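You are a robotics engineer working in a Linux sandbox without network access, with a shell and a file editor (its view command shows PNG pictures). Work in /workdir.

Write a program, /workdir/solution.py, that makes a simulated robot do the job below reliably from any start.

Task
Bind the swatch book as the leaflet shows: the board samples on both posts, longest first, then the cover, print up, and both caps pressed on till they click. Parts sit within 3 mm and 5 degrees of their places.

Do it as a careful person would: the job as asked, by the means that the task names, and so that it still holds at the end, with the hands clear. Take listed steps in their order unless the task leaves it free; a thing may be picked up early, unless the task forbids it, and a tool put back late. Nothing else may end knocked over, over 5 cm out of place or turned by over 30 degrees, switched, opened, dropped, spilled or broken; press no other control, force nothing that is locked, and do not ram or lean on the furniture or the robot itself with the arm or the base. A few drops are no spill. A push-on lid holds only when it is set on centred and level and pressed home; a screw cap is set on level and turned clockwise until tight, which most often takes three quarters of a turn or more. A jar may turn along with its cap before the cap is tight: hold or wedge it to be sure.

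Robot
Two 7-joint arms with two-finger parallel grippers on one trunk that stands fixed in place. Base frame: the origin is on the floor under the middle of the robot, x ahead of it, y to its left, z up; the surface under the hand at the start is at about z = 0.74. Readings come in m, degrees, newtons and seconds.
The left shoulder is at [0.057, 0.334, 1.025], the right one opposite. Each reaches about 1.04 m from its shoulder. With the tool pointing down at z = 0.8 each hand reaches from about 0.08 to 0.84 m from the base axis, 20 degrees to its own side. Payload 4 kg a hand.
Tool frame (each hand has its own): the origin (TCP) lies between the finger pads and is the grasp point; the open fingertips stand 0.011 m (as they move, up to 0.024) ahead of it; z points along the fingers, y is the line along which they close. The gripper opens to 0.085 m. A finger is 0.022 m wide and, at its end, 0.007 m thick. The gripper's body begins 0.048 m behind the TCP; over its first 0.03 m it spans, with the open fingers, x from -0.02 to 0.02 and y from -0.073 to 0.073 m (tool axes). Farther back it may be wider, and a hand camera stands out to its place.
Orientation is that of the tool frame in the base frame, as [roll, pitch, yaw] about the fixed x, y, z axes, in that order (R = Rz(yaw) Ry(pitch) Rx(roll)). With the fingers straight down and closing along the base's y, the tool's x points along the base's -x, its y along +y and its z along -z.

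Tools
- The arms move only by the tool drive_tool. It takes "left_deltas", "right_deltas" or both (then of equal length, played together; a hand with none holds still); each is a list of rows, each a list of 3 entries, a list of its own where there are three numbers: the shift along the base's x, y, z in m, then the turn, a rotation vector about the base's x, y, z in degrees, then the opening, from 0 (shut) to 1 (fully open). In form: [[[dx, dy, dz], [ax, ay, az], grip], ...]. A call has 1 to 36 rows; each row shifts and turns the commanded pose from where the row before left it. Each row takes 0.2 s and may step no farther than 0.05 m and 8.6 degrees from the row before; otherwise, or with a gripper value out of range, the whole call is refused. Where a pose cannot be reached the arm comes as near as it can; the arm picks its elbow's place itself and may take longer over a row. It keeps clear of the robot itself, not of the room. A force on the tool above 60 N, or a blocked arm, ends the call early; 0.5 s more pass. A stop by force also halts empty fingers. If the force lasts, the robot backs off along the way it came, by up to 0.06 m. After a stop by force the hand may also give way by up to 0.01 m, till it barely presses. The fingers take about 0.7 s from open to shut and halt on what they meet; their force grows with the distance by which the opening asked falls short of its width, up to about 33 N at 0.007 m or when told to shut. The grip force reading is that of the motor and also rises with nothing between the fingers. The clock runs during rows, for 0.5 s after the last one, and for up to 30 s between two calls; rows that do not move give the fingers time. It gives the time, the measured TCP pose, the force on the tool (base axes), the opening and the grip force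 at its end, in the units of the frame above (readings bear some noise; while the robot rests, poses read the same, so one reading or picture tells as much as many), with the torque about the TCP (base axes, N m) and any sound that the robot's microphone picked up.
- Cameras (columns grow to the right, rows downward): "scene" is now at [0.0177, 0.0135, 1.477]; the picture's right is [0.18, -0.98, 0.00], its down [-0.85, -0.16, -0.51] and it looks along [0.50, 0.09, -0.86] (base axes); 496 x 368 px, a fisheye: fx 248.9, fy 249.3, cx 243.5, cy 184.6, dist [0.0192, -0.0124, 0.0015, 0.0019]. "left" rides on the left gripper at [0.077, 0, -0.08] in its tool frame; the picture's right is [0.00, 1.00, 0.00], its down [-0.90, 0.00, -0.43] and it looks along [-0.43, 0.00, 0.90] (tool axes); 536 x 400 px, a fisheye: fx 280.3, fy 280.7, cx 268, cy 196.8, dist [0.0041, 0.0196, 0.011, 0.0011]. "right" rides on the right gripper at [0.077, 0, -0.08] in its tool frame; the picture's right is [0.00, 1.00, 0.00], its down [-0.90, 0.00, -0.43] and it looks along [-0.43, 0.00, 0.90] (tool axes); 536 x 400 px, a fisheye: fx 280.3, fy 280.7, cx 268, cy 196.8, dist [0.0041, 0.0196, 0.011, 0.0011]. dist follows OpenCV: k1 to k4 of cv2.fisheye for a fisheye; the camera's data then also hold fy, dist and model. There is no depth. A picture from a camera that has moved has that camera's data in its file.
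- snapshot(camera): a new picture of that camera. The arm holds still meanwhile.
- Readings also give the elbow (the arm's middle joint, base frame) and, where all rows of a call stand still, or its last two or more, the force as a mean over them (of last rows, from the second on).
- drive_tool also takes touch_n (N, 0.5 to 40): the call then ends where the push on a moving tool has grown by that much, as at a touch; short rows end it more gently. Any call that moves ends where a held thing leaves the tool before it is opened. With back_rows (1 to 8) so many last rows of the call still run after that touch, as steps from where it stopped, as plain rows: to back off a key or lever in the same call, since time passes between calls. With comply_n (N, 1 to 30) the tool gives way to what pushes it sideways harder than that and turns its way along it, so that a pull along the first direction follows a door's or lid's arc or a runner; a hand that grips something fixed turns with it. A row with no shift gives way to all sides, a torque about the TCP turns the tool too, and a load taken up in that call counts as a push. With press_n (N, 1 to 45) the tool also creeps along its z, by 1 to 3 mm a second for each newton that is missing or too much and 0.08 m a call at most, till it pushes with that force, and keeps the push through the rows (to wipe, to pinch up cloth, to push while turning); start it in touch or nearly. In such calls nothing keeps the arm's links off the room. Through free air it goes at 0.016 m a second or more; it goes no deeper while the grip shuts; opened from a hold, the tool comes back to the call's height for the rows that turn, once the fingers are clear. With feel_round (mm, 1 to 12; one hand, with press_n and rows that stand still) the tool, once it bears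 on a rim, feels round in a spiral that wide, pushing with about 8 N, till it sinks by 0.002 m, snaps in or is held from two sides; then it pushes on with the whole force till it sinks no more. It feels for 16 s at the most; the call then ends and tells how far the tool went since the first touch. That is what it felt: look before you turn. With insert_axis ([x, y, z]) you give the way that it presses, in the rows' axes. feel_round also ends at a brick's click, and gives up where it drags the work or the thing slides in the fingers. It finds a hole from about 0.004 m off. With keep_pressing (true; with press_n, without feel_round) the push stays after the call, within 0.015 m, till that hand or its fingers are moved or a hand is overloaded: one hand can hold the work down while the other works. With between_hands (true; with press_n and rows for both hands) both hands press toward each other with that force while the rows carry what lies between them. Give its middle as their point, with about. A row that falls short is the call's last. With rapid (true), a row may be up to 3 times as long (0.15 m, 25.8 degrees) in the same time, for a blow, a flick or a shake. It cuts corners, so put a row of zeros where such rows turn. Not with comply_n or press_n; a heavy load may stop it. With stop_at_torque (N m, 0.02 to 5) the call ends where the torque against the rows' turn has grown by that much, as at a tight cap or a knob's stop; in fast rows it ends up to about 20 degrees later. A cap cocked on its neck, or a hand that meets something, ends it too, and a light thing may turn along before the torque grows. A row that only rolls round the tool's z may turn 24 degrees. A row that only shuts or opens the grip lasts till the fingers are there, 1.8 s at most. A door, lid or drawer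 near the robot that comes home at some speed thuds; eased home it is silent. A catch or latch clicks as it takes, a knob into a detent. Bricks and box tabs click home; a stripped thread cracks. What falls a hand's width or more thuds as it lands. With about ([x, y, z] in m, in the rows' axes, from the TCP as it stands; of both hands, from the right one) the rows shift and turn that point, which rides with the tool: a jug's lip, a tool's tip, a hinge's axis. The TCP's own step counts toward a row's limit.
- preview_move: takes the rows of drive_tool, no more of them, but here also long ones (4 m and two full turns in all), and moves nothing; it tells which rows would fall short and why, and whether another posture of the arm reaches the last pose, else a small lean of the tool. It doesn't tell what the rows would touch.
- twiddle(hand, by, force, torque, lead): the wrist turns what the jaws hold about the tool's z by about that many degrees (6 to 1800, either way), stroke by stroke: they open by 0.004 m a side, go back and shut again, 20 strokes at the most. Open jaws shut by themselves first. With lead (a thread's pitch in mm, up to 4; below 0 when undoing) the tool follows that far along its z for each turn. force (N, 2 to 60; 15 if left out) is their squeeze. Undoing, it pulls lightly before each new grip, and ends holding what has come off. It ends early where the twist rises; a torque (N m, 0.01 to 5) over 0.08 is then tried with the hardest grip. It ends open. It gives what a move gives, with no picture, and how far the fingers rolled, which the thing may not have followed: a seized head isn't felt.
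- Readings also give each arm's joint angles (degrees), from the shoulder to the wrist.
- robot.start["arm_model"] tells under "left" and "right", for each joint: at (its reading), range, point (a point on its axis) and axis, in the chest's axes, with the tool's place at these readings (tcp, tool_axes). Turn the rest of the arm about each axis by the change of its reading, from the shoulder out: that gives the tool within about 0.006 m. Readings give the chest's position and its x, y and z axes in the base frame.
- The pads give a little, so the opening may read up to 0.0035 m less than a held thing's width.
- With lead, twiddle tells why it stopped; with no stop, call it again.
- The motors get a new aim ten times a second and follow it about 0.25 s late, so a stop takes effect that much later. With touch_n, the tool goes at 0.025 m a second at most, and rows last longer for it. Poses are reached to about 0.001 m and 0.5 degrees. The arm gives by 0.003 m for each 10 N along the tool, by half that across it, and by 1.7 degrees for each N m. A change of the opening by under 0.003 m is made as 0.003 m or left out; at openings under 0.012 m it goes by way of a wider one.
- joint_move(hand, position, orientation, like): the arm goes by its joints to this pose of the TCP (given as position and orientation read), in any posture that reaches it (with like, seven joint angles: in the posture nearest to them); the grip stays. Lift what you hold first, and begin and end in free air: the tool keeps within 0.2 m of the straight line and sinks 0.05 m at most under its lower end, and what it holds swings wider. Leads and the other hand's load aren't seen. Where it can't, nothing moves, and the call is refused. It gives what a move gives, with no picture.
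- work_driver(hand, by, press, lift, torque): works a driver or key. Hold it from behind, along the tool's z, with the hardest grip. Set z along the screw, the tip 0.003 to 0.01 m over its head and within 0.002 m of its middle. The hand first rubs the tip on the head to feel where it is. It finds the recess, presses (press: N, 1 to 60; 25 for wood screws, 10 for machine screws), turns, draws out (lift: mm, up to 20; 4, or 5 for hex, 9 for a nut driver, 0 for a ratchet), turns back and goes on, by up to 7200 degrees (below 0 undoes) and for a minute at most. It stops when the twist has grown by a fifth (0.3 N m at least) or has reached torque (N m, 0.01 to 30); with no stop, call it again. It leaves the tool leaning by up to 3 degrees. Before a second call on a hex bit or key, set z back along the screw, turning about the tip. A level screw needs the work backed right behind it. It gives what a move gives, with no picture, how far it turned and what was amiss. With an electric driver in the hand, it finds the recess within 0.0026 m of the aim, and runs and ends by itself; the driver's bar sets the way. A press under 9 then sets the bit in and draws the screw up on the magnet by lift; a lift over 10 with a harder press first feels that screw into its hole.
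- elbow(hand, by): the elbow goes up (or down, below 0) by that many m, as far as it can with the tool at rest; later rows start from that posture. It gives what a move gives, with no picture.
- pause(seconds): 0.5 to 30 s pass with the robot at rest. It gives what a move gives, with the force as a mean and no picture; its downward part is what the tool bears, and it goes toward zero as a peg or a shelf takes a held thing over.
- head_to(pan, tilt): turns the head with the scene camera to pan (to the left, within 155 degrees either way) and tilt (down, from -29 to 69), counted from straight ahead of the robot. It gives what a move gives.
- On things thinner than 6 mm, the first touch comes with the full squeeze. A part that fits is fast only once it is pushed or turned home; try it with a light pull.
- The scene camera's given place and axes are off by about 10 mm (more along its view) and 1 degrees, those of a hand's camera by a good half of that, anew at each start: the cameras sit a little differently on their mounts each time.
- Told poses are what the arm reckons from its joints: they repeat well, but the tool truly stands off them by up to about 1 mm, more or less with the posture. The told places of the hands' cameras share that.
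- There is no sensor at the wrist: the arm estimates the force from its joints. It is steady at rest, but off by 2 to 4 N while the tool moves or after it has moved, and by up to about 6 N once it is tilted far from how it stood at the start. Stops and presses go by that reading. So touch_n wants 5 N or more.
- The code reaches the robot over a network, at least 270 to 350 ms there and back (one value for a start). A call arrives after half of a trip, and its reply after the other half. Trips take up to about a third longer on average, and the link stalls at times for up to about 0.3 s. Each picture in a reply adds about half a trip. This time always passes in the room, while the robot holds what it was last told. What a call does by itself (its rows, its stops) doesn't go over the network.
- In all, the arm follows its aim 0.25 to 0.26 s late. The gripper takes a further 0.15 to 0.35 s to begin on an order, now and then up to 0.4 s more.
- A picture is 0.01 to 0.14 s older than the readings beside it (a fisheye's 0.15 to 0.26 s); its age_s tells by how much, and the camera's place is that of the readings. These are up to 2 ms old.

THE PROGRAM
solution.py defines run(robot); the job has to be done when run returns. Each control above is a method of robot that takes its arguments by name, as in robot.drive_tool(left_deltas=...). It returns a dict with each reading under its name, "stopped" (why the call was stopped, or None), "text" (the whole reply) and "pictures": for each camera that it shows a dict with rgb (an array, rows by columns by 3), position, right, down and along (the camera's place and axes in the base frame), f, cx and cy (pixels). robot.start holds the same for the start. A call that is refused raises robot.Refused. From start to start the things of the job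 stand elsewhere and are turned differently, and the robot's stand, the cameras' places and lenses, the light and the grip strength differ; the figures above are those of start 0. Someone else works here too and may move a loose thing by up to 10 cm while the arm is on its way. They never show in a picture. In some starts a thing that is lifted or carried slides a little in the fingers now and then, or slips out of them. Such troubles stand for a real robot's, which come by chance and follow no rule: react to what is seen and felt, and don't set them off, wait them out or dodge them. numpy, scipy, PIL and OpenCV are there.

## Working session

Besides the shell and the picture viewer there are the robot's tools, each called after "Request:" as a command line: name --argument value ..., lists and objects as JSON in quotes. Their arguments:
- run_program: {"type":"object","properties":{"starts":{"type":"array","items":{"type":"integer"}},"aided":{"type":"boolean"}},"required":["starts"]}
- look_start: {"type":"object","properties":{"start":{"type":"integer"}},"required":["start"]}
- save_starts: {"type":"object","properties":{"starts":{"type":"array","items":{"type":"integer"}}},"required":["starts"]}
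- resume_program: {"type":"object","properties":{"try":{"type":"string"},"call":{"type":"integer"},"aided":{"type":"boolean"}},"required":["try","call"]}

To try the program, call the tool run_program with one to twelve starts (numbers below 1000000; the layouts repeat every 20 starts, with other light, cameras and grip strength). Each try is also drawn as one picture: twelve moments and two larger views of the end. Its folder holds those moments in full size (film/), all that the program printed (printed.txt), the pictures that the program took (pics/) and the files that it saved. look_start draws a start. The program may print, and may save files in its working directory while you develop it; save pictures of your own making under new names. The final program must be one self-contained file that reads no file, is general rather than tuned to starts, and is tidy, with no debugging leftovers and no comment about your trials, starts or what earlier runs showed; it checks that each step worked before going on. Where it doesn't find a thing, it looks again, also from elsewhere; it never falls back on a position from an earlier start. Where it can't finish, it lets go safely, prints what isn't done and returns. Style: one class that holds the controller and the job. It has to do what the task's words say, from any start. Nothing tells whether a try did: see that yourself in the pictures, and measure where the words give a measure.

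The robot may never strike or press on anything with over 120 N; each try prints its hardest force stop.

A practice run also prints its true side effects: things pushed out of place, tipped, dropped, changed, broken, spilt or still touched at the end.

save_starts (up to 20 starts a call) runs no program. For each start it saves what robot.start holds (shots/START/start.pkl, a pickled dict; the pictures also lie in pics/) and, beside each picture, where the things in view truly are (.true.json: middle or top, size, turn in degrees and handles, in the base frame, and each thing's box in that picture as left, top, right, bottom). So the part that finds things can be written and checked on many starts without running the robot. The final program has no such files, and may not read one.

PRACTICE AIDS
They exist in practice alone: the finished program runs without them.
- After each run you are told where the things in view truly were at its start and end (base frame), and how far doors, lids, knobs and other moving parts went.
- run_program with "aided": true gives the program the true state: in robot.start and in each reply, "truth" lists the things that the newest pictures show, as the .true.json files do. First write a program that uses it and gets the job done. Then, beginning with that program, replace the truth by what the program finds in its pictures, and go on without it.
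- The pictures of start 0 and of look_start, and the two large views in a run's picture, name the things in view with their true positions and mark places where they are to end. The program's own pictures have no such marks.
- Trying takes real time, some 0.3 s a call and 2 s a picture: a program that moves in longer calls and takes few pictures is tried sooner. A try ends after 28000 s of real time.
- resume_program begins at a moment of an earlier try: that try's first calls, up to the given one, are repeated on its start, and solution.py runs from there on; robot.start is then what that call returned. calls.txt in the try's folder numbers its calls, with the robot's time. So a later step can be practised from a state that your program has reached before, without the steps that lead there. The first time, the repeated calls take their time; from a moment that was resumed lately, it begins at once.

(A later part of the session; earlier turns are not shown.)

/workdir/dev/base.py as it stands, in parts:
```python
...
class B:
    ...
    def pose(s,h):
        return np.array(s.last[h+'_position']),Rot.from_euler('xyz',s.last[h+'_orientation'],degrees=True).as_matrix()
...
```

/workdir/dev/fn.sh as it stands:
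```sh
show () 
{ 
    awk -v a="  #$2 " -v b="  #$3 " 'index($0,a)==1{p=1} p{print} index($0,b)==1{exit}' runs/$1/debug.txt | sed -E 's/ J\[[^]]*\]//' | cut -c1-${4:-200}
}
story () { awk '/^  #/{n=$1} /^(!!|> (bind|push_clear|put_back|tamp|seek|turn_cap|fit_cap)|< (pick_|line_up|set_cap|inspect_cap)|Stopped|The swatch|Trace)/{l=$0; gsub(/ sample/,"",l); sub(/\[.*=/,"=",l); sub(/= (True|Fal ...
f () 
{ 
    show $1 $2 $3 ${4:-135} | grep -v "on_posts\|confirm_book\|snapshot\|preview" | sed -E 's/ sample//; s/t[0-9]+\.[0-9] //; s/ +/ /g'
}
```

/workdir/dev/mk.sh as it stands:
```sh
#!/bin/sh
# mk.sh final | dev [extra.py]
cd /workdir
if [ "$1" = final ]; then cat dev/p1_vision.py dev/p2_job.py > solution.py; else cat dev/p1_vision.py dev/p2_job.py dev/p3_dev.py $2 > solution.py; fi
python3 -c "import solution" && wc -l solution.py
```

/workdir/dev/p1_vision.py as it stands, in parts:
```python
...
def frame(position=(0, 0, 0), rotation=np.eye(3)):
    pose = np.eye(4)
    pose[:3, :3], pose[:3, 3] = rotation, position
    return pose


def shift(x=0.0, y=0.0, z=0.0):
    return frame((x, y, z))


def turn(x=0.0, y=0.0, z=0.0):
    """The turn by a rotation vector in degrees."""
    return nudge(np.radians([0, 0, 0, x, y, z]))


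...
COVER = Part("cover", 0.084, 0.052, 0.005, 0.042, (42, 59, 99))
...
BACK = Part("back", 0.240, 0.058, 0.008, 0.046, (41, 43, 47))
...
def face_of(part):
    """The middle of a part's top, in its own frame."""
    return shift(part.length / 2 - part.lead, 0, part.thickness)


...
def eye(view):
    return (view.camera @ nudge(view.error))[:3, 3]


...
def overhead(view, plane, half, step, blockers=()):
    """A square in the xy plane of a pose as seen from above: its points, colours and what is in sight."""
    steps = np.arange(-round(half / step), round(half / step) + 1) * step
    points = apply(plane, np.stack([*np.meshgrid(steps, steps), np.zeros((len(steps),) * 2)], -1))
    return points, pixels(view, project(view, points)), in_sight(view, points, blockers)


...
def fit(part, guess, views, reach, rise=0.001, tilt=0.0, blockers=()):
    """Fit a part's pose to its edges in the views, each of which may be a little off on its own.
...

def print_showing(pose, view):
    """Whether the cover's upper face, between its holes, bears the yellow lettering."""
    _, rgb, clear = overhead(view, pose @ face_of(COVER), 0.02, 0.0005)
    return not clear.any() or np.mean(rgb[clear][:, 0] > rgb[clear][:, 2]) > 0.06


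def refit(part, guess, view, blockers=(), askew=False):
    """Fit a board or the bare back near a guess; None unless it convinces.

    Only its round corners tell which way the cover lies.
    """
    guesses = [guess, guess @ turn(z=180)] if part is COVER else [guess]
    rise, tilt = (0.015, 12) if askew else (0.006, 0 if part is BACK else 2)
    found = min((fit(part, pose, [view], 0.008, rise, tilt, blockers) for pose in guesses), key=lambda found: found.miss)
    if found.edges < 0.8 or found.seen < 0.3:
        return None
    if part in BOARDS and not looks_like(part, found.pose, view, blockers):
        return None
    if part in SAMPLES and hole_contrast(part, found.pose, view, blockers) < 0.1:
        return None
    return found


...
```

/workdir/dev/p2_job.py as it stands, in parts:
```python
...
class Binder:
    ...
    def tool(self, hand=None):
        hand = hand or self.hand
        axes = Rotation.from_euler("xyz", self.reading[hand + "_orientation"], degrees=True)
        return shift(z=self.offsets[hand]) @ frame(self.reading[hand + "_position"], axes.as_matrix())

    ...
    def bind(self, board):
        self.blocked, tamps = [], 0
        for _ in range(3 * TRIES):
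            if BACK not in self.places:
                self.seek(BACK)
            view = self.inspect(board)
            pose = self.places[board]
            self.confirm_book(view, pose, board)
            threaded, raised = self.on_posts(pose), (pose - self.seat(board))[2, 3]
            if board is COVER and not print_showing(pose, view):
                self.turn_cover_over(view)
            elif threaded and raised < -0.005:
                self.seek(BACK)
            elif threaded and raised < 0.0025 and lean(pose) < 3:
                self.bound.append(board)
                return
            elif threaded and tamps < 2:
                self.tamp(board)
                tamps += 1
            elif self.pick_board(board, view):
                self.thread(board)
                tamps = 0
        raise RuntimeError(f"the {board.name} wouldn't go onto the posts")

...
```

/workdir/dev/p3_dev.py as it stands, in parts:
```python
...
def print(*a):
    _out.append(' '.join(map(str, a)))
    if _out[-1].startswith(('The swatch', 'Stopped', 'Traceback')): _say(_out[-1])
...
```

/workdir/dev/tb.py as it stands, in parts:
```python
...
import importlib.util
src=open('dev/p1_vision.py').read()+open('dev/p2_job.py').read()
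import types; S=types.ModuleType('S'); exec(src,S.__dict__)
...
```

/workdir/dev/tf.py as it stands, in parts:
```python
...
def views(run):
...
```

Request:
run_program --starts '[3,5,7,8]' --aided true

```text
start 3: the program ran to its end; ended at 547 s after 326 calls; force stops 0; side effects: none; picture: runs/018_start3/film.png
truly, at the start (base frame, m): honeycomb board sample middle [0.397, 0.25, 0.761], turned -88.0 degrees; double wall board sample middle [0.597, 0.25, 0.759], turned -92.0 degrees; foam board sample middle [0.397, -0.25, 0.758], turned -89.0 degrees; red flute board sample middle [0.597, -0.25, 0.758], turned -91.0 degrees; grey chip board sample middle [0.497, 0.25, 0.758], turned -87.0 degrees; gold foil board sample middle [0.497, -0.25, 0.758], turned -93.0 degrees; swatch book cover middle [0.387, 0.03, 0.758], turned -90.0 degrees; post cap middle [0.481, -0.046, 0.755], turned 36.0 degrees; post cap middle [0.65, 0.001, 0.755], turned 21.0 degrees; swatch book back middle [0.547, 0.0, 0.777], turned -90.0 degrees; swatch work board middle [0.497, 0.0, 0.748], turned -90.0 degrees; swatch book leaflet middle [0.815, 0.016, 0.873], turned -93.0 degrees
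truly, at the end (base frame, m): honeycomb board sample middle [0.547, -0.006, 0.761], turned -89.0 degrees; double wall board sample middle [0.547, 0.006, 0.769], turned -89.0 degrees; foam board sample middle [0.546, 0.02, 0.775], turned -90.0 degrees; red flute board sample middle [0.546, 0.032, 0.78], turned -90.0 degrees; grey chip board sample middle [0.546, 0.043, 0.783], turned -89.0 degrees; gold foil board sample middle [0.546, 0.055, 0.787], turned -89.0 degrees; swatch book cover middle [0.545, 0.069, 0.792], turned -90.0 degrees; post cap middle [0.546, 0.041, 0.804], turned 36.0 degrees; post cap middle [0.546, 0.097, 0.804], turned -39.0 degrees; yellow t-shirt middle [0.551, 0.709, 0.77], its own corners (two of the hem, then the upper outer ends) [[0.521, 0.697, 0.751], [0.546, 0.692, 0.741], [0.611, 0.624, 0.741], [0.527, 0.81, 0.742]], the middle of its top edge [0.597, 0.727, 0.742], 22% lying open
The swatch book is bound.

start 5: the program ran to its end; ended at 595 s after 352 calls; force stops 0; side effects: none; picture: runs/018_start5/film.png
truly, at the start (base frame, m): honeycomb board sample middle [0.397, 0.15, 0.761], turned -88.0 degrees; double wall board sample middle [0.597, 0.15, 0.759], turned -92.0 degrees; foam board sample middle [0.397, -0.35, 0.758], turned -89.0 degrees; red flute board sample middle [0.597, -0.35, 0.758], turned -91.0 degrees; grey chip board sample middle [0.497, 0.15, 0.758], turned -87.0 degrees; gold foil board sample middle [0.497, -0.35, 0.758], turned -93.0 degrees; swatch book cover middle [0.387, -0.07, 0.758], turned -90.0 degrees; post cap middle [0.467, -0.033, 0.755], turned 32.0 degrees; post cap middle [0.324, -0.047, 0.747], turned 164.0 degrees; swatch work board middle [0.497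, -0.1, 0.748], turned -90.0 degrees; swatch book back middle [0.547, -0.1, 0.777], turned -90.0 degrees; swatch book leaflet middle [0.821, -0.122, 0.873], turned -101.0 degrees
truly, at the end (base frame, m): honeycomb board sample middle [0.55, -0.101, 0.761], turned -90.0 degrees; double wall board sample middle [0.549, -0.088, 0.769], turned -91.0 degrees; foam board sample middle [0.55, -0.076, 0.775], turned -91.0 degrees; red flute board sample middle [0.55, -0.064, 0.78], turned -91.0 degrees; grey chip board sample middle [0.55, -0.053, 0.783], turned -91.0 degrees; gold foil board sample middle [0.551, -0.041, 0.787], turned -91.0 degrees; swatch book cover middle [0.55, -0.026, 0.792], turned -91.0 degrees; post cap middle [0.551, 0.002, 0.804], turned -18.0 degrees; post cap middle [0.55, -0.054, 0.804], turned -106.0 degrees; yellow t-shirt middle [0.551, 0.609, 0.77], its own corners (two of the hem, then the upper outer ends) [[0.521, 0.597, 0.751], [0.546, 0.592, 0.741], [0.611, 0.524, 0.741], [0.527, 0.71, 0.742]], the middle of its top edge [0.597, 0.627, 0.742], 22% lying open; swatch work board middle [0.497, -0.1, 0.748], turned -90.0 degrees; swatch book back middle [0.549, -0.1, 0.777], turned -91.0 degrees
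The swatch book is bound.

start 7: the program ran to its end; ended at 601 s after 346 calls; force stops 0; side effects: none; picture: runs/018_start7/film.png
truly, at the start (base frame, m): honeycomb board sample middle [0.297, 0.2, 0.761], turned -88.0 degrees; double wall board sample middle [0.497, 0.2, 0.759], turned -92.0 degrees; foam board sample middle [0.297, -0.3, 0.758], turned -89.0 degrees; red flute board sample middle [0.497, -0.3, 0.758], turned -91.0 degrees; grey chip board sample middle [0.397, 0.2, 0.758], turned -87.0 degrees; gold foil board sample middle [0.397, -0.3, 0.758], turned -93.0 degrees; swatch book cover middle [0.287, -0.02, 0.758], turned -90.0 degrees; post cap middle [0.391, -0.041, 0.755], turned -127.0 degrees; post cap middle [0.372, -0.142, 0.755], turned 67.0 degrees; swatch book leaflet middle [0.713, -0.022, 0.873], turned -92.0 degrees; swatch book back middle [0.447, -0.05, 0.777], turned -90.0 degrees; swatch work board middle [0.397, -0.05, 0.748], turned -90.0 degrees
truly, at the end (base frame, m): honeycomb board sample middle [0.448, -0.05, 0.761], turned -90.0 degrees; double wall board sample middle [0.448, -0.038, 0.769], turned -90.0 degrees; foam board sample middle [0.448, -0.026, 0.775], turned -90.0 degrees; red flute board sample middle [0.449, -0.013, 0.78], turned -90.0 degrees; grey chip board sample middle [0.448, -0.002, 0.783], turned -90.0 degrees; gold foil board sample middle [0.448, 0.011, 0.787], turned -90.0 degrees; swatch book cover middle [0.447, 0.024, 0.792], turned -90.0 degrees; post cap middle [0.448, -0.004, 0.804], turned -50.0 degrees; post cap middle [0.448, 0.052, 0.804], turned 67.0 degrees; yellow t-shirt middle [0.451, 0.659, 0.77], its own corners (two of the hem, then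 the upper outer ends) [[0.421, 0.647, 0.751], [0.446, 0.642, 0.741], [0.511, 0.574, 0.741], [0.427, 0.76, 0.742]], the middle of its top edge [0.497, 0.677, 0.742], 22% lying open
The swatch book is bound.

start 8: the program ran to its end; ended at 542 s after 313 calls; force stops 0; side effects: none; picture: runs/018_start8/film.png
truly, at the start (base frame, m): honeycomb board sample middle [0.347, 0.2, 0.761], turned -88.0 degrees; double wall board sample middle [0.547, 0.2, 0.759], turned -92.0 degrees; foam board sample middle [0.347, -0.3, 0.758], turned -89.0 degrees; red flute board sample middle [0.547, -0.3, 0.758], turned -91.0 degrees; grey chip board sample middle [0.447, 0.2, 0.758], turned -87.0 degrees; gold foil board sample middle [0.447, -0.3, 0.758], turned -93.0 degrees; swatch book cover middle [0.337, -0.02, 0.758], turned -90.0 degrees; post cap middle [0.391, -0.065, 0.755], turned 69.0 degrees; post cap middle [0.289, 0.104, 0.755], turned -92.0 degrees; swatch book back middle [0.497, -0.05, 0.777], turned -90.0 degrees; swatch work board middle [0.447, -0.05, 0.748], turned -90.0 degrees; swatch book leaflet middle [0.768, -0.022, 0.873], turned -98.0 degrees
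truly, at the end (base frame, m): honeycomb board sample middle [0.5, -0.052, 0.761], turned -90.0 degrees; double wall board sample middle [0.499, -0.04, 0.769], turned -91.0 degrees; foam board sample middle [0.5, -0.028, 0.775], turned -90.0 degrees; red flute board sample middle [0.5, -0.017, 0.78], turned -90.0 degrees; grey chip board sample middle [0.5, -0.004, 0.783], turned -90.0 degrees; gold foil board sample middle [0.499, 0.008, 0.787], turned -90.0 degrees; swatch book cover middle [0.499, 0.022, 0.792], turned -90.0 degrees; post cap middle [0.499, -0.006, 0.804], turned 71.0 degrees; post cap middle [0.5, 0.05, 0.804], turned -93.0 degrees; yellow t-shirt middle [0.502, 0.659, 0.77], its own corners (two of the hem, then the upper outer ends) [[0.471, 0.646, 0.751], [0.496, 0.642, 0.741], [0.561, 0.574, 0.741], [0.478, 0.759, 0.742]], the middle of its top edge [0.547, 0.676, 0.742], 22% lying open
The swatch book is bound.
```

```bash
cd /workdir; . dev/fn.sh; for s in 3 5 7 8; do story 018_start$s; done; cat > dev/bk.py <<'E'
# how the back moves over a run (truth), with the call at which it changes
import sys,glob,os; sys.path.insert(0,'dev')
import numpy as np, lg
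for d in sorted(glob.glob('runs/*')):
    run=os.path.basename(d)
    if not any(run.startswith(a) for a in sys.argv[1:]): continue
    last=None; out=[]
    for i,(n,kw,r) in enumerate(lg.log(run)):
        if n!='snapshot': continue
        for t in r.get('truth',[]):
            if t['name']=='swatch book back':
                c=(round(t['centre'][0]*1e3),round(t['centre'][1]*1e3),t['yaw'])
                if c!=last: out.append(f'#{i}:{c[0]},{c[1]},{c[2]:.0f}'); last=c
    print(run,' '.join(out))
E
python3 dev/bk.py 010 018
```

```text
#38 bind ;#38 !! MOVED honeycomb [414.8, 399.9, 751.8];#50 pick  True;#50 !! MOVED back [617.2, 60.0, 748.0] h-107;#52 seek ;#60 line_up True;#66 bind ;#66 !! MOVED double wall [517.1, 266.9, 757.;#78 pick Tru;#78 !! MOVED back [624.1, 24.7, 748.0] h-85.;#80 seek ;#88 line_up True;#94 bind ;#94 !! MOVED foam [396.0, -223.4, 753.5] h-1;#107 pick  True;#107 !! MOVED back [501.8, 62.9, 748.0] h-73.;#115 line_up True;#121 bind ;#121 !! MOVED red flute [586.0, -279.8, 751.9;#133 pick  True;#133 !! MOVED back [577.0, 67.2, 748.0] h-106;#140 line_up True;#146 bind ;#146 !! MOVED grey chip [463.7, 360.7, 758.6];#159 pick  True;#164 line_up True;#170 bind ;#170 !! MOVED gold foil [439.7, -307.3, 756.4;#184 pick  True;#184 !! MOVED back [485.3, 53.6, 748.0] h-100;#186 seek ;#197 line_up True;#203 bind ;#203 !! MOVED cover [428.6, 16.2, 755.3] h-90;#215 pick  True;#215 !! MOVED back [470.3, 47.3, 748.0] h-81.;#224 line_up True;#230 fit_cap_on 0.028);#232 !! MOVED cap;#240 inspect_cap = ([479.8, -47.9, 755.5] ;#247 pick_cap True;#247 !! MOVED back [507.0, 37.7, 748.0] h-100;#254 line_up True;#257 set_cap 0.028) True;#266 !! MOVED back [569.3, -12.7, 748.0] h-83;#268 seek ;#272 fit_cap_on -0.028);#274 !! MOVED cap;#282 inspect_cap = ([649.1, -0.9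, 755.6] h;#289 pick_cap True;#289 !! MOVED back [558.0, 148.9, 748.0] h-11;#291 seek ;#300 line_up True;#303 set_cap -0.028) True;#316 !! MOVED back [468.3, 124.3, 748.0] h-85;#318 seek ;#325 The swatch book is bound.;
#38 bind ;#38 !! MOVED honeycomb [395.6, 202.9, 753.1];#51 pick  True;#51 !! MOVED back [621.0, -26.4, 748.0] h-81;#53 seek ;#60 line_up True;#66 bind ;#66 !! MOVED double wall [610.2, 174.1, 751.;#78 pick Tru;#78 !! MOVED back [526.8, -49.3, 748.0] h-80;#87 line_up True;#93 bind ;#93 !! MOVED foam [424.8, -286.7, 752.9] h-8;#107 pick  True;#114 line_up True;#120 bind ;#120 !! MOVED red flute [611.9, -385.8, 754.1;#132 pick  True;#138 line_up True;#144 bind ;#144 !! MOVED grey chip [475.6, 195.2, 752.6];#157 pick  True;#162 line_up True;#168 bind ;#168 !! MOVED gold foil [441.9, -290.7, 756.7;#182 pick  True;#182 !! MOVED back [512.1, -35.6, 748.0] h-66;#191 line_up True;#197 bind ;#208 pick  True;#208 !! MOVED back [492.2, -62.6, 748.0] h-69;#217 line_up True;#237 pick  True;#243 line_up True;#249 fit_cap_on 0.028);#251 !! MOVED cap;#259 inspect_cap = ([324.6, -46.9, 747.5] ;#266 pick_cap True;#266 !! MOVED back [544.6, -78.5, 748.0] h-85;#275 line_up True;#278 set_cap 0.028) True;#287 !! MOVED back [613.3, -77.0, 748.0] h-76;#291 fit_cap_on -0.028);#293 !! MOVED cap;#301 inspect_cap = ([467.8, -32.6, 755.6] ;#311 pick_cap False;#319 inspect_cap = ([490.9, 15.1, 755.6] h;#326 pick_cap True;#326 !! MOVED back [539.9, -51.1, 748.0] h-90;#333 line_up True;#336 set_cap -0.028) True;#345 !! MOVED back [543.3, -7.0, 748.0] h-81.;#347 seek ;#351 The swatch book is bound.;
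#38 bind ;#48 pick  True;#54 line_up True;#60 bind ;#60 !! MOVED double wall [491.1, 347.3, 756.;#72 pick Tru;#72 !! MOVED back [482.5, 54.1, 748.0] h-84.;#74 seek ;#81 line_up True;#87 bind ;#98 pick  True;#98 !! MOVED back [489.3, 86.3, 748.0] h-97.;#100 seek ;#107 line_up True;#113 bind ;#113 !! MOVED red flute [549.4, -229.4, 752.6;#125 pick  True;#125 !! MOVED back [423.9, -43.0, 748.0] h-86;#127 seek ;#136 line_up True;#142 bind ;#142 !! MOVED grey chip [379.2, 289.7, 756.8];#155 pick  True;#162 line_up True;#168 bind ;#168 !! MOVED gold foil [401.8, -238.1, 755.4;#181 pick  True;#181 !! MOVED back [528.0, -29.6, 748.0] h-88;#183 seek ;#190 line_up True;#196 bind ;#196 !! MOVED cover [272.0, 30.4, 756.8] h-88;#208 pick  True;#208 !! MOVED back [396.0, -6.0, 748.0] h-110;#215 line_up True;#221 fit_cap_on 0.028);#223 !! MOVED cap;#231 inspect_cap = ([390.9, -40.6, 755.6] ;#238 pick_cap True;#238 !! MOVED back [408.6, 94.9, 748.0] h-103;#240 line_up False;#240 put_back ;#244 set_cap 0.028) False;#246 seek ;#254 inspect_cap = ([390.9, -40.3, 755.6] ;#261 pick_cap True;#266 line_up True;#270 set_cap 0.028) True;#281 fit_cap_on -0.028);#283 !! MOVED cap;#291 inspect_cap = ([372.0, -141.7, 755.6];#300 pick_cap True;#300 !! MOVED back [409.4, 18.1, 748.0] h-108;#302 line_up False;#302 put_back ;#306 set_cap -0.028) False;#314 inspect_cap = ([371.4, -141.2, 755.6];#321 pick_cap True;#326 line_up True;#329 set_cap -0.028) True;#338 !! MOVED back [385.2, 95.2, 748.0] h-102;#340 seek ;#345 The swatch book is bound.;
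#38 bind ;#49 pick  True;#49 !! MOVED back [472.7, -66.8, 748.0] h-76;#51 seek ;#60 line_up True;#66 bind ;#66 !! MOVED double wall [500.4, 242.3, 763.;#78 pick Tru;#78 !! MOVED back [450.6, 47.9, 748.0] h-92.;#80 seek ;#87 line_up True;#93 bind ;#93 !! MOVED foam [363.3, -290.5, 749.0] h-8;#106 pick  True;#106 !! MOVED back [501.4, -27.7, 748.0] h-82;#113 line_up True;#119 bind ;#129 pick  True;#134 line_up True;#140 bind ;#140 !! MOVED grey chip [486.5, 269.8, 763.3];#154 pick  True;#154 !! MOVED back [427.9, -47.4, 748.0] h-10;#161 line_up True;#167 bind ;#167 !! MOVED gold foil [419.5, -238.9, 751.9;#180 pick  True;#180 !! MOVED back [441.1, 5.3, 748.0] h-74.1;#187 line_up True;#193 bind ;#193 !! MOVED cover [304.6, -60.2, 758.7] h-8;#205 pick  True;#205 !! MOVED back [422.2, 34.8, 748.0] h-67.;#214 line_up True;#220 fit_cap_on 0.028);#222 !! MOVED cap;#226 inspect_cap = ([391.6, -64.6, 755.6] ;#235 pick_cap False;#243 inspect_cap = ([315.2, -87.4, 755.6] ;#250 pick_cap True;#250 !! MOVED back [458.5, -39.9, 748.0] h-75;#259 line_up True;#264 set_cap 0.028) True;#275 fit_cap_on -0.028);#277 !! MOVED cap;#282 inspect_cap = ([289.5, 105.7, 755.5] ;#290 pick_cap True;#290 !! MOVED back [425.9, 10.2, 748.0] h-71.;#297 line_up True;#301 set_cap -0.028) True;#312 The swatch book is bound.;
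010_start25 #5:547,-100,-90 #70:547,-101,-90 #107:547,-100,-90 #164:547,-101,-90 #200:547,-100,-90 #237:547,-99,-90 #266:546,-101,-90 #301:547,-103,-90 #310:548,-103,-90
010_start29 #7:547,0,-90 #203:548,0,-90
010_start32 #5:497,100,-90 #68:498,100,-90 #217:498,100,-91 #226:499,100,-91 #254:499,99,-91 #265:498,95,-91
010_start33 #7:497,-50,-90 #55:498,-52,-90 #144:498,-53,-90 #229:499,-53,-90 #255:499,-53,-91 #264:499,-54,-91
010_start34 #5:447,-100,-90 #66:447,-101,-90 #198:447,-100,-90
010_start35 #7:547,0,-90 #197:547,-1,-90 #206:547,0,-90 #235:547,-1,-90
010_start36 #7:447,50,-90 #166:448,50,-90 #226:449,48,-91
010_start37 #7:547,0,-90 #48:547,-1,-90 #89:547,0,-90 #128:546,0,-90 #195:545,-1,-89 #204:545,0,-89 #235:545,-1,-89 #244:546,0,-89
010_start38 #7:497,0,-90
010_start39 #5:447,-100,-90
010_start40 #7:547,0,-90 #127:548,0,-90 #147:547,0,-90 #194:548,0,-90 #234:548,-1,-90 #243:549,0,-90
010_start46 #5:497,100,-90 #129:496,100,-90 #162:497,101,-90 #183:496,101,-90 #210:496,101,-89 #331:496,100,-89
018_start3 #7:547,0,-90 #186:547,-4,-90 #268:547,-3,-90 #305:547,-4,-90 #318:546,-5,-90
018_start5 #5:547,-100,-90 #280:548,-100,-90 #289:549,-100,-90 #338:549,-100,-91
018_start7 #7:447,-50,-90 #340:448,-50,-90
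018_start8 #7:497,-50,-90 #266:498,-52,-90 #275:499,-51,-90 #303:499,-52,-90
```

```bash
cd /workdir; . dev/fn.sh; f 018_start3 159 171 130; echo; f 018_start5 214 238 130; echo;  f 018_start5 307 312 130; echo; f 018_start8 231 236 130
```

```text
 #159 l [496. 276. 839.8] [179.9 0. 92.9] F[-1.2 -0.3 -2.2] gap 51.9 
< pick_board (grey chip, view) = True 
 #160 l [471.8 44.9 839.4] [180. 0. 90.2] F[-1.3 -0.5 -1.3] gap 51.9 
< measure_hold (view) = True [0.6, 0.5, -19.1] h-0.6 l0.2
< find (back, view) = [548.8, 74.9, 778.2] h-90.2 l0.4 e1.00 r0.82 s0.70 m0.16 
 #162 l [548.6 74.6 834.4] [179.8 0.1 90.2] F[-0.9 -0.5 0. ] gap 51.9 
< measure_hold (view) = True [0.7, 0.5, -19.3] h-0.6 l0.2
 #164 l [547. 73.7 825.9] [179.8 0.1 90.7] F[-1. -1. -0.6] gap 51.9 
< line_up ([0.0, 0.0, 59.0] h0.0 l0.0) = True [548.0, 73.3, 748.0] h-90.0 l0.0
 #165 l [546.9 73.9 804.4] [179.8 0.1 90.7] F[-1.1 -1.1 -0.6] gap 51.9 {'touch_n': 6} 
< measure_hold (view) = True [0.5, 0.5, -19.2] h-0.5 l0.7
 #167 l [547.2 74. 804.8] [179.8 0.1 90.7] F[-1. -1. -0.7] gap 62.1 
 #168 l [547.2 74. 839.6] [179.8 0.1 90.7] F[-2.3 -0.9 -0.6] gap 62.1 
 #169 l [547.5 73.3 839.1] [-179.8 -0.1 90. ] F[-0.4 -1. -0.5] gap 62.1 
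< find (grey chip, view) = [547.8, 73.5, 782.8] h-89.8 l0.5 e0.99 r0.88 s1.00 m0.21 
< bind (grey chip) = None 
> bind (gold foil)
!! MOVED gold foil [439.7, -307.3, 756.4] h-75.6 l0.8
 #171 l [ 400. 420.3 1020. ] [179.9 0.2 90. ] F[-2.2 0. -0.9] gap 62.1 

< measure_hold (view) = True [1.0, 0.6, -17.9] h-0.2 l0.3
 #215 r [547.4 -25. 824.2] [-180. -0.3 89.5] F[1.2 0.5 0. ] gap 52.1 
 #216 r [547.5 -25.1 825.8] [-180. -0.3 90. ] F[ 2.3 -0.2 -0.9] gap 52.1 
 #217 r [548.7 -25.7 824.1] [-179.5 -0.3 89.5] F[ 2.5 -0.5 -1.5] gap 52.1 
< line_up ([0.0, 0.0, 59.0] h0.0 l0.0) = True [548.2, -26.3, 748.0] h-90.4 l0.0
 #218 r [548. -25.7 812. ] [-179.5 -0.3 89.5] F[ 1.2 -0.9 0. ] gap 52.1 {'touch_n': 6} 
< measure_hold (view) = True [0.9, 0.6, -17.9] h-0.2 l0.3
 #220 r [548. -25.7 812.5] [-179.5 -0.3 89.5] F[ 1.1 -0.8 0.1] gap 62.0 
 #221 r [548.1 -25.5 839.8] [-179.5 -0.3 89.5] F[ 0.4 -0.8 2.4] gap 62.0 
 #222 r [548.4 -26.7 845. ] [180. 0.2 89.5] F[1.1 1. 0. ] gap 62.0 
< find (cover, view) = [548.4, -26.3, 790.2] h89.3 l0.2 e0.97 r0.78 s1.00 m0.25 
 #224 r [547.9 -26.4 844.7] [179.9 -0.2 -90.3] F[ 0.2 1.2 -1.6] gap 62.0 
< find (cover, view) = [547.8, -26.6, 790.4] h-90.6 l0.3 e0.96 r0.85 s1.00 m0.28 
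 #226 r [548.3 -26.4 845.2] [179.9 0.1 89.3] F[ 0.4 -1.6 1.5] gap 62.0 
< find (cover, view) = [548.4, -26.1, 790.0] h89.2 l0.1 e0.97 r0.78 s1.00 m0.26 
 #228 r [548.7 -26. 844.2] [-179.7 0.2 -91. ] F[1.3 0.2 0.1] gap 62.0 
< find (cover, view) = [547.9, -26.3, 790.0] h89.3 l0.4 e0.97 r0.78 s1.00 m0.28 
< caps_in (view) = ([467.5 -33.3 757.6], [333.4 -48.1 756.9]) 
 #231 r [547.6 -26. 844.6] [179.8 -0.2 -90.4] F[ 0.7 -1.4 1.8] gap 62.0 
 #232 r [547.6 -27.1 843.3] [179.8 -0.7 -91. ] F[ 0. -1.4 0.8] gap 62.0 {'touch_n': 6} 
 #233 r [548.3 -25.9 844.2] [-179.8 0.1 -90.5] F[ 1.4 -1.7 1.8] gap 62.0 
 #234 r [547.9 -25.9 807.5] [-179.9 -0.5 -90.5] F[ 0. -1.6 0.6] gap 62.0 {'touch_n': 6} 
 #236 r [548.1 -25.5 809.4] [-179.7 -0.4 -90.8] F[ 0. -1.3 1.8] gap 52.1 
 #237 r [547.9 -25.8 838.7] [-179.9 -0.4 -90.8] F[ 1.3 -0.1 1.2] gap 52.1 
< pick_board (cover, view) = True 
 #238 r [472.2 -55.4 840.9] [179.9 0. 89.4] F[ 0.5 -1.8 -0.1] gap 52.1 

 #307 r [467.8 -32.7 800.8] [-179.9 -0.1 45.1] F[0.7 0.9 0.4] gap 30.1 
 #308 r [467.8 -32. 775.9] [-179.9 -0.1 45.1] F[ 1.5 -1. -0.4] gap 30.1 {'touch_n': 6} 
 #309 r [467.7 -32.1 775.8] [-179.9 -0.1 44.6] F[ 2.7 -1.1 -0.2] gap 0.0 
 #310 r [467.7 -32.1 775.8] [-179.9 -0.1 44.6] F[ 2.7 -1. -0.2] gap 30.1 
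 #311 r [467.6 -32.5 839.9] [-179.9 -0.2 44.6] F[ 1.6 -2. 0.2] gap 30.1 
< pick_cap ([467.8, -32.6, 755.6] h-0.0 l0.4, view) = False 
 #312 r [ 542.5 -118. 840.1] [179.9 0.2 90.4] F[ 0.1 -0.1 0.3] gap 30.1 

 #231 r [392.2 -65.1 800.1] [179.8 -0.4 90. ] F[-0.2 0.9 2.1] gap 29.9 
 #232 r [391.1 -64.3 775. ] [-179.9 0.1 90. ] F[-1.6 0.2 2.2] gap 29.9 {'touch_n': 6} 
 #233 r [391.1 -64.2 775.4] [180. 0. 90.] F[-1.7 0.3 2.3] gap 0.0 
 #234 r [391.1 -64.2 775.4] [-179.9 0. 90. ] F[-1.7 0.3 2.3] gap 29.9 
 #235 r [390.9 -64.6 839.2] [180. 0. 90.] F[-0.4 -0.1 1.7] gap 29.9 
< pick_cap ([391.6, -64.6, 755.6] h-0.0 l0.3, view) = False 
 #236 r [ 466.3 -150.4 839.3] [-179.9 0. 90. ] F[-0.9 -0.1 0.3] gap 29.9 
```

```bash
cd /workdir; . dev/fn.sh; grep -E "^< (touch_mat|line_up)" runs/018_start3/debug.txt | cut -c1-110; python3 - <<'E'
import sys; sys.path.insert(0,'dev'); import lg
for i,(n,kw,r) in enumerate(lg.log('018_start3')):
    if n=='snapshot' and 50<i<200:
        print(i,[(t['name'][:12],t['centre'][:2]) for t in r['truth'] if 'back' in t['name'] or 'honey' in t['name']],end='; ')
E
echo; f 018_start5 197 208 130 | grep -v "^ #"; cat > dev/t.py <<'E'
import sys,glob,os; sys.path.insert(0,'dev')
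from tf import *
ims=[]
for run in ('018_start5','010_start33','016_start43'):
    k=0
    for i,cam,v,T,mat in views(run):
        t=T.get(COVER)
        if cam=='scene' or not t or t['tilt']>2: continue
        c=np.array(t['centre'])
        if not(norm((c-v.tool[:3,3])[:2])<0.06 and 0.04<v.tool[2,3]-c[2]<0.1) or k>=5: continue
        f=fit(COVER,frame(c)@turn(z=t['yaw'])@shift(z=-0.0025),[v],0.004,0.003,1)
        _, rgb, clear = overhead(v, f.pose @ face_of(COVER), 0.05, 0.0004); k+=1
        ims.append(np.clip(rgb[::-1]*1.5,0,255).astype(np.uint8)[...,::-1])
    ims+=[ims[-1]*0]*(5-k)
cv2.imwrite('dev/v/a.png',np.vstack([np.hstack(ims[i:i+5]) for i in (0,5,10)]))
E
python3 dev/t.py
```

```text
< touch_mat (view) = None {'left': 0.0, 'right': np.float64(0.3)}
< touch_mat (view) = None {'left': np.float64(0.2), 'right': np.float64(0.3)}
< line_up ([0.0, 0.0, 59.0] h0.0 l0.0) = True [548.0, 73.8, 748.0] h-89.7 l0.0
< line_up ([0.0, 0.0, 59.0] h0.0 l0.0) = True [548.2, 73.8, 748.0] h-90.1 l0.0
< line_up ([0.0, 0.0, 59.0] h0.0 l0.0) = True [547.0, 74.4, 748.0] h-90.0 l0.0
< line_up ([0.0, 0.0, 59.0] h0.0 l0.0) = True [546.9, 74.4, 748.0] h-89.9 l0.0
< line_up ([0.0, 0.0, 59.0] h0.0 l0.0) = True [548.0, 73.3, 748.0] h-90.0 l0.0
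< line_up ([0.0, 0.0, 59.0] h0.0 l0.0) = True [546.7, 70.9, 748.0] h-89.9 l0.0
< line_up ([0.0, 0.0, 59.0] h0.0 l0.0) = True [546.5, 70.9, 748.0] h-89.9 l0.0
< line_up ([28.0, 0.0, 67.5] h0.0 l0.0) = True [546.9, 71.4, 748.0] h-90.3 l0.0
< line_up ([-28.0, 0.0, 67.5] h0.0 l0.0) = True [547.2, 71.3, 748.0] h-90.5 l0.0
52 [('honeycomb bo', [0.515, -0.018]), ('swatch book ', [0.547, 0.0])]; 54 [('honeycomb bo', [0.477, -0.038]), ('swatch book ', [0.547, 0.0])]; 56 [('honeycomb bo', [0.472, -0.03]), ('swatch book ', [0.547, 0.0])]; 58 [('honeycomb bo', [0.547, 0.0]), ('swatch book ', [0.547, 0.0])]; 62 [('honeycomb bo', [0.548, -0.001]), ('swatch book ', [0.547, 0.0])]; 66 [('honeycomb bo', [0.548, -0.001]), ('swatch book ', [0.547, 0.0])]; 68 [('honeycomb bo', [0.548, -0.001]), ('swatch book ', [0.547, 0.0])]; 70 [('honeycomb bo', [0.548, -0.001]), ('swatch book ', [0.547, 0.0])]; 76 [('honeycomb bo', [0.548, -0.001]), ('swatch book ', [0.547, 0.0])]; 80 [('honeycomb bo', [0.548, -0.001]), ('swatch book ', [0.547, 0.0])]; 82 [('honeycomb bo', [0.548, -0.001]), ('swatch book ', [0.547, 0.0])]; 84 [('honeycomb bo', [0.548, -0.001]), ('swatch book ', [0.547, 0.0])]; 86 [('honeycomb bo', [0.548, -0.001]), ('swatch book ', [0.547, 0.0])]; 90 [('honeycomb bo', [0.548, -0.001]), ('swatch book ', [0.547, 0.0])]; 94 [('honeycomb bo', [0.548, -0.001]), ('swatch book ', [0.547, 0.0])]; 97 [('honeycomb bo', [0.548, -0.001]), ('swatch book ', [0.547, 0.0])]; 99 [('honeycomb bo', [0.548, -0.001]), ('swatch book ', [0.547, 0.0])]; 105 [('honeycomb bo', [0.548, -0.001]), ('swatch book ', [0.547, 0.0])]; 109 [('honeycomb bo', [0.548, -0.001]), ('swatch book ', [0.547, 0.0])]; 111 [('honeycomb bo', [0.548, -0.001]), ('swatch book ', [0.547, 0.0])]; 113 [('honeycomb bo', [0.548, -0.001]), ('swatch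 book ', [0.547, 0.0])]; 117 [('honeycomb bo', [0.548, -0.001]), ('swatch book ', [0.547, 0.0])]; 121 [('honeycomb bo', [0.548, -0.001]), ('swatch book ', [0.547, 0.0])]; 123 [('honeycomb bo', [0.548, -0.001]), ('swatch book ', [0.547, 0.0])]; 125 [('honeycomb bo', [0.548, -0.001]), ('swatch book ', [0.547, 0.0])]; 131 [('honeycomb bo', [0.548, -0.001]), ('swatch book ', [0.547, 0.0])]; 135 [('honeycomb bo', [0.548, -0.001]), ('swatch book ', [0.547, 0.0])]; 137 [('honeycomb bo', [0.548, -0.001]), ('swatch book ', [0.547, 0.0])]; 139 [('honeycomb bo', [0.548, -0.001]), ('swatch book ', [0.547, 0.0])]; 142 [('honeycomb bo', [0.548, -0.001]), ('swatch book ', [0.547, 0.0])]; 146 [('honeycomb bo', [0.548, -0.001]), ('swatch book ', [0.547, 0.0])]; 149 [('honeycomb bo', [0.548, -0.001]), ('swatch book ', [0.547, 0.0])]; 151 [('honeycomb bo', [0.548, -0.001]), ('swatch book ', [0.547, 0.0])]; 157 [('honeycomb bo', [0.548, -0.001]), ('swatch book ', [0.547, 0.0])]; 161 [('honeycomb bo', [0.548, -0.001]), ('swatch book ', [0.547, 0.0])]; 163 [('honeycomb bo', [0.548, -0.001]), ('swatch book ', [0.547, 0.0])]; 166 [('honeycomb bo', [0.548, -0.001]), ('swatch book ', [0.547, 0.0])]; 170 [('honeycomb bo', [0.548, -0.001]), ('swatch book ', [0.547, 0.0])]; 173 [('honeycomb bo', [0.548, -0.001]), ('swatch book ', [0.547, 0.0])]; 175 [('honeycomb bo', [0.548, -0.001]), ('swatch book ', [0.547, 0.0])]; 182 [('honeycomb bo', [0.548, -0.001]), ('swatch book ', [0.547, 0.0])]; 186 [('honeycomb bo', [0.547, -0.004]), ('swatch book ', [0.547, -0.004])]; 188 [('honeycomb bo', [0.547, -0.004]), ('swatch book ', [0.547, -0.004])]; 190 [('honeycomb bo', [0.547, -0.004]), ('swatch book ', [0.547, -0.004])]; 192 [('honeycomb bo', [0.547, -0.004]), ('swatch book ', [0.547, -0.004])]; 194 [('honeycomb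 bo', [0.547, -0.004]), ('swatch book ', [0.547, -0.004])]; 199 [('honeycomb bo', [0.547, -0.004]), ('swatch book ', [0.547, -0.004])]; 
< find (gold foil, view) = [548.8, -26.7, 786.4] h-90.5 l0.3 e0.98 r0.93 s1.00 m0.20 
< bind (gold foil) = None 
> bind (cover)
< find (cover, view) = [386.7, -69.9, 756.1] h89.6 l0.5 e0.93 r0.90 s1.00 m0.25 
```

View /workdir/dev/v/a.png

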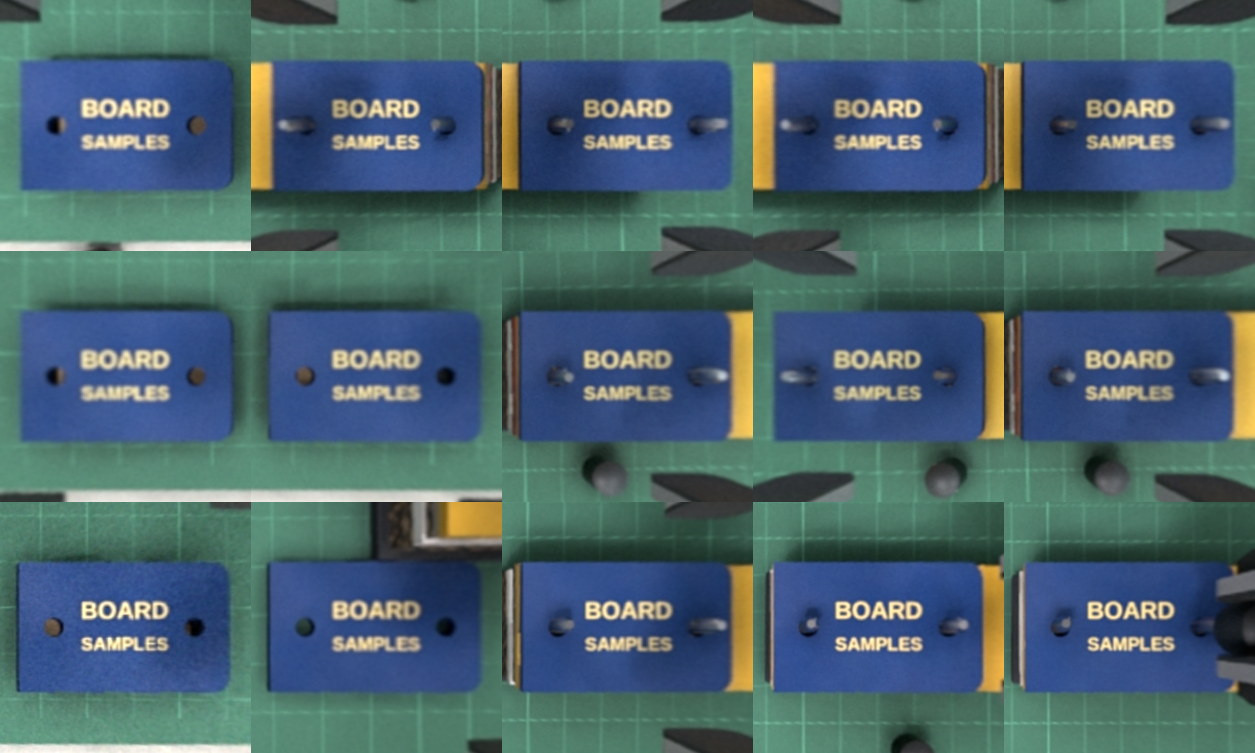

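```bash
cd /workdir; . dev/fn.sh; f 018_start3 182 188 150; cat > dev/t.py <<'E'
import sys,glob,os; sys.path.insert(0,'dev')
from tf import *
R=[]
for d in sorted(glob.glob('runs/01[0678]*')):
    run=os.path.basename(d)
    if not run[:3] in('010','016','018'): continue
    for i,cam,v,T,mat in views(run):
        t=T.get(COVER)
        if not t: continue
        if t['tilt']>2: continue
        c=np.array(t['centre']); g=frame(c)@turn(z=t['yaw'])@shift(z=-0.0025)
        d=norm(eye(v)-c)
        if (d>0.2 and i%4) or c[2]>0.8: continue
        f=fit(COVER,g,[v],0.02 if cam=='scene' or i<36 else 0.004,0.003,1)
        if f.edges<0.8 or f.seen<0.55: continue
        _, rgb, clear = overhead(v, f.pose @ face_of(COVER), 0.018, 0.0005)
        if not clear.all(): continue
        red=rgb[...,0]; ink=np.maximum(red-np.median(np.r_[red[:8],red[-8:]]),0)[12:-12]; n=len(ink)//2
        R.append((d,np.log(ink[n+1:].sum()/ink[:n].sum()),np.mean(rgb[...,0]>rgb[...,2]),run,i,cam,c[2]))
for lo,hi in((0,0.14),(0.14,0.2),(0.2,0.3),(0.3,0.5),(0.5,2)):
    r=np.array([x[1:3] for x in R if lo<x[0]<=hi])
    if len(r): print(lo,hi,len(r),np.percentile(r[:,0],[0,2,10,50,100]).round(2).tolist(),np.percentile(r[:,1],[0,2,50]).round(2).tolist())
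print([x[3:] for x in R if x[1]<0.08 and x[0]<0.3][:10])
E
python3 dev/t.py
```

```text
 #183 r [ 497.9 -235.2 774.5] [-179.9 -0.4 87.1] F[-1. -1.6 0. ] gap 51.9 
 #184 r [ 497.8 -235.2 839.6] [-179.9 -0.4 87.1] F[ 1.1 -1.2 -1.1] gap 51.9 
< pick_board (gold foil, view) = True 
!! MOVED back [485.3, 53.6, 748.0] h-100.1 l0.0
 #185 r [553.3 10.9 839.2] [-179.8 -0.3 80.1] F[ 0.5 -2.2 0.6] gap 51.9 
< measure_hold (view) = True [0.3, 0.2, -18.0] h-0.2 l0.4
< find (back, view) = None 
> seek (back)
 #187 r [477.4 35.6 981.1] [179.6 0.3 89.4] F[-0.8 -0.5 1. ] gap 51.9 
0 0.14 70 [0.16, 0.16, 0.18, 0.24, 0.36] [0.21, 0.21, 0.24]
0.14 0.2 176 [0.1, 0.13, 0.16, 0.24, 0.61] [0.21, 0.22, 0.25]
0.2 0.3 96 [0.12, 0.15, 0.16, 0.2, 0.29] [0.2, 0.23, 0.26]
0.3 0.5 25 [0.07, 0.09, 0.12, 0.24, 0.35] [0.04, 0.06, 0.15]
[]
```

```bash
cd /workdir; python3 - <<'E'
p=open('dev/p1_vision.py').read()
i=p.index("def print_showing("); j=p.index("    if found.edges < 0.8 or found.seen < 0.3:")
p=p[:i]+'''def print_sense(pose, view):
    """How the print reads on a cover at this pose: 1 with its taller line toward y, as it should, and -1 the other way.

    Gives 0 for a blank face, and None if it is hidden.
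    """
    _, rgb, clear = overhead(view, pose @ face_of(COVER), 0.018, 0.0005)
    if not clear.all():
        return None
    red = rgb[..., 0]
    if np.mean(red > rgb[..., 2]) < 0.06:
        return 0
    ink = np.maximum(red - np.percentile(red, 35), 0).sum(1)
    return np.sign(ink @ np.sign(np.arange(len(ink)) - len(ink) // 2))


def refit(part, guess, view, blockers=(), askew=False):
    """Fit a board or the bare back near a guess; None unless it convinces."""
    rise, tilt = (0.015, 12) if askew else (0.006, 0 if part is BACK else 2)
    found = fit(part, guess, [view], 0.008, rise, tilt, blockers)
    if part is COVER and print_sense(found.pose, view) == -1:
        found = fit(part, found.pose @ turn(z=180), [view], 0.002, rise / 3, tilt / 3, blockers)
'''+p[j:]
open('dev/p1_vision.py','w').write(p)
s=open('dev/p2_job.py').read()
s=s.replace("not print_showing(pose, view)","print_sense(pose, view) == 0")
open('dev/p2_job.py','w').write(s)
E
cat > dev/t.py <<'E'
import sys,glob,os; sys.path.insert(0,'dev')
from tf import *
R=[]
for d in sorted(glob.glob('runs/01[0678]*')):
    run=os.path.basename(d)
    for i,cam,v,T,mat in views(run):
        t=T.get(COVER)
        if not t: continue
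        if t['tilt']>2: continue
        c=np.array(t['centre']); g=frame(c)@turn(z=t['yaw'])@shift(z=-0.0025)
        d=norm(eye(v)-c)
        if (0.5>d>0.2 and i%4) or c[2]>0.8: continue
        f=fit(COVER,g,[v],0.02 if cam=='scene' or i<36 else 0.004,0.003,1)
        if f.edges<0.8 or f.seen<0.55: continue
        R.append((d,print_sense(f.pose,v),print_sense(f.pose@turn(z=180),v),run,i))
import collections
for lo,hi in((0,0.14),(0.14,0.2),(0.2,0.3),(0.3,0.5),(0.5,2)):
    print(lo,hi,collections.Counter(tuple(None if a is None else int(a) for a in x[1:3]) for x in R if lo<x[0]<=hi))
print([x for x in R if x[1] in (0,-1) and x[0]<0.3][:10])
E
python3 dev/t.py
```

```text
0 0.14 Counter({(1, -1): 70, (None, None): 3})
0.14 0.2 Counter({(1, -1): 178, (None, None): 65})
0.2 0.3 Counter({(1, -1): 96, (None, None): 37})
0.3 0.5 Counter({(1, -1): 24, (None, None): 4, (0, 0): 1})
0.5 2 Counter({(0, 0): 20})
[]
```

```bash
cd /workdir; sh dev/mk.sh dev dev/inj.py; cp dev/p1_vision.py dev/p1_bak3.py; cp dev/p2_job.py dev/p2_bak3.py
```

```text
1620 solution.py
```

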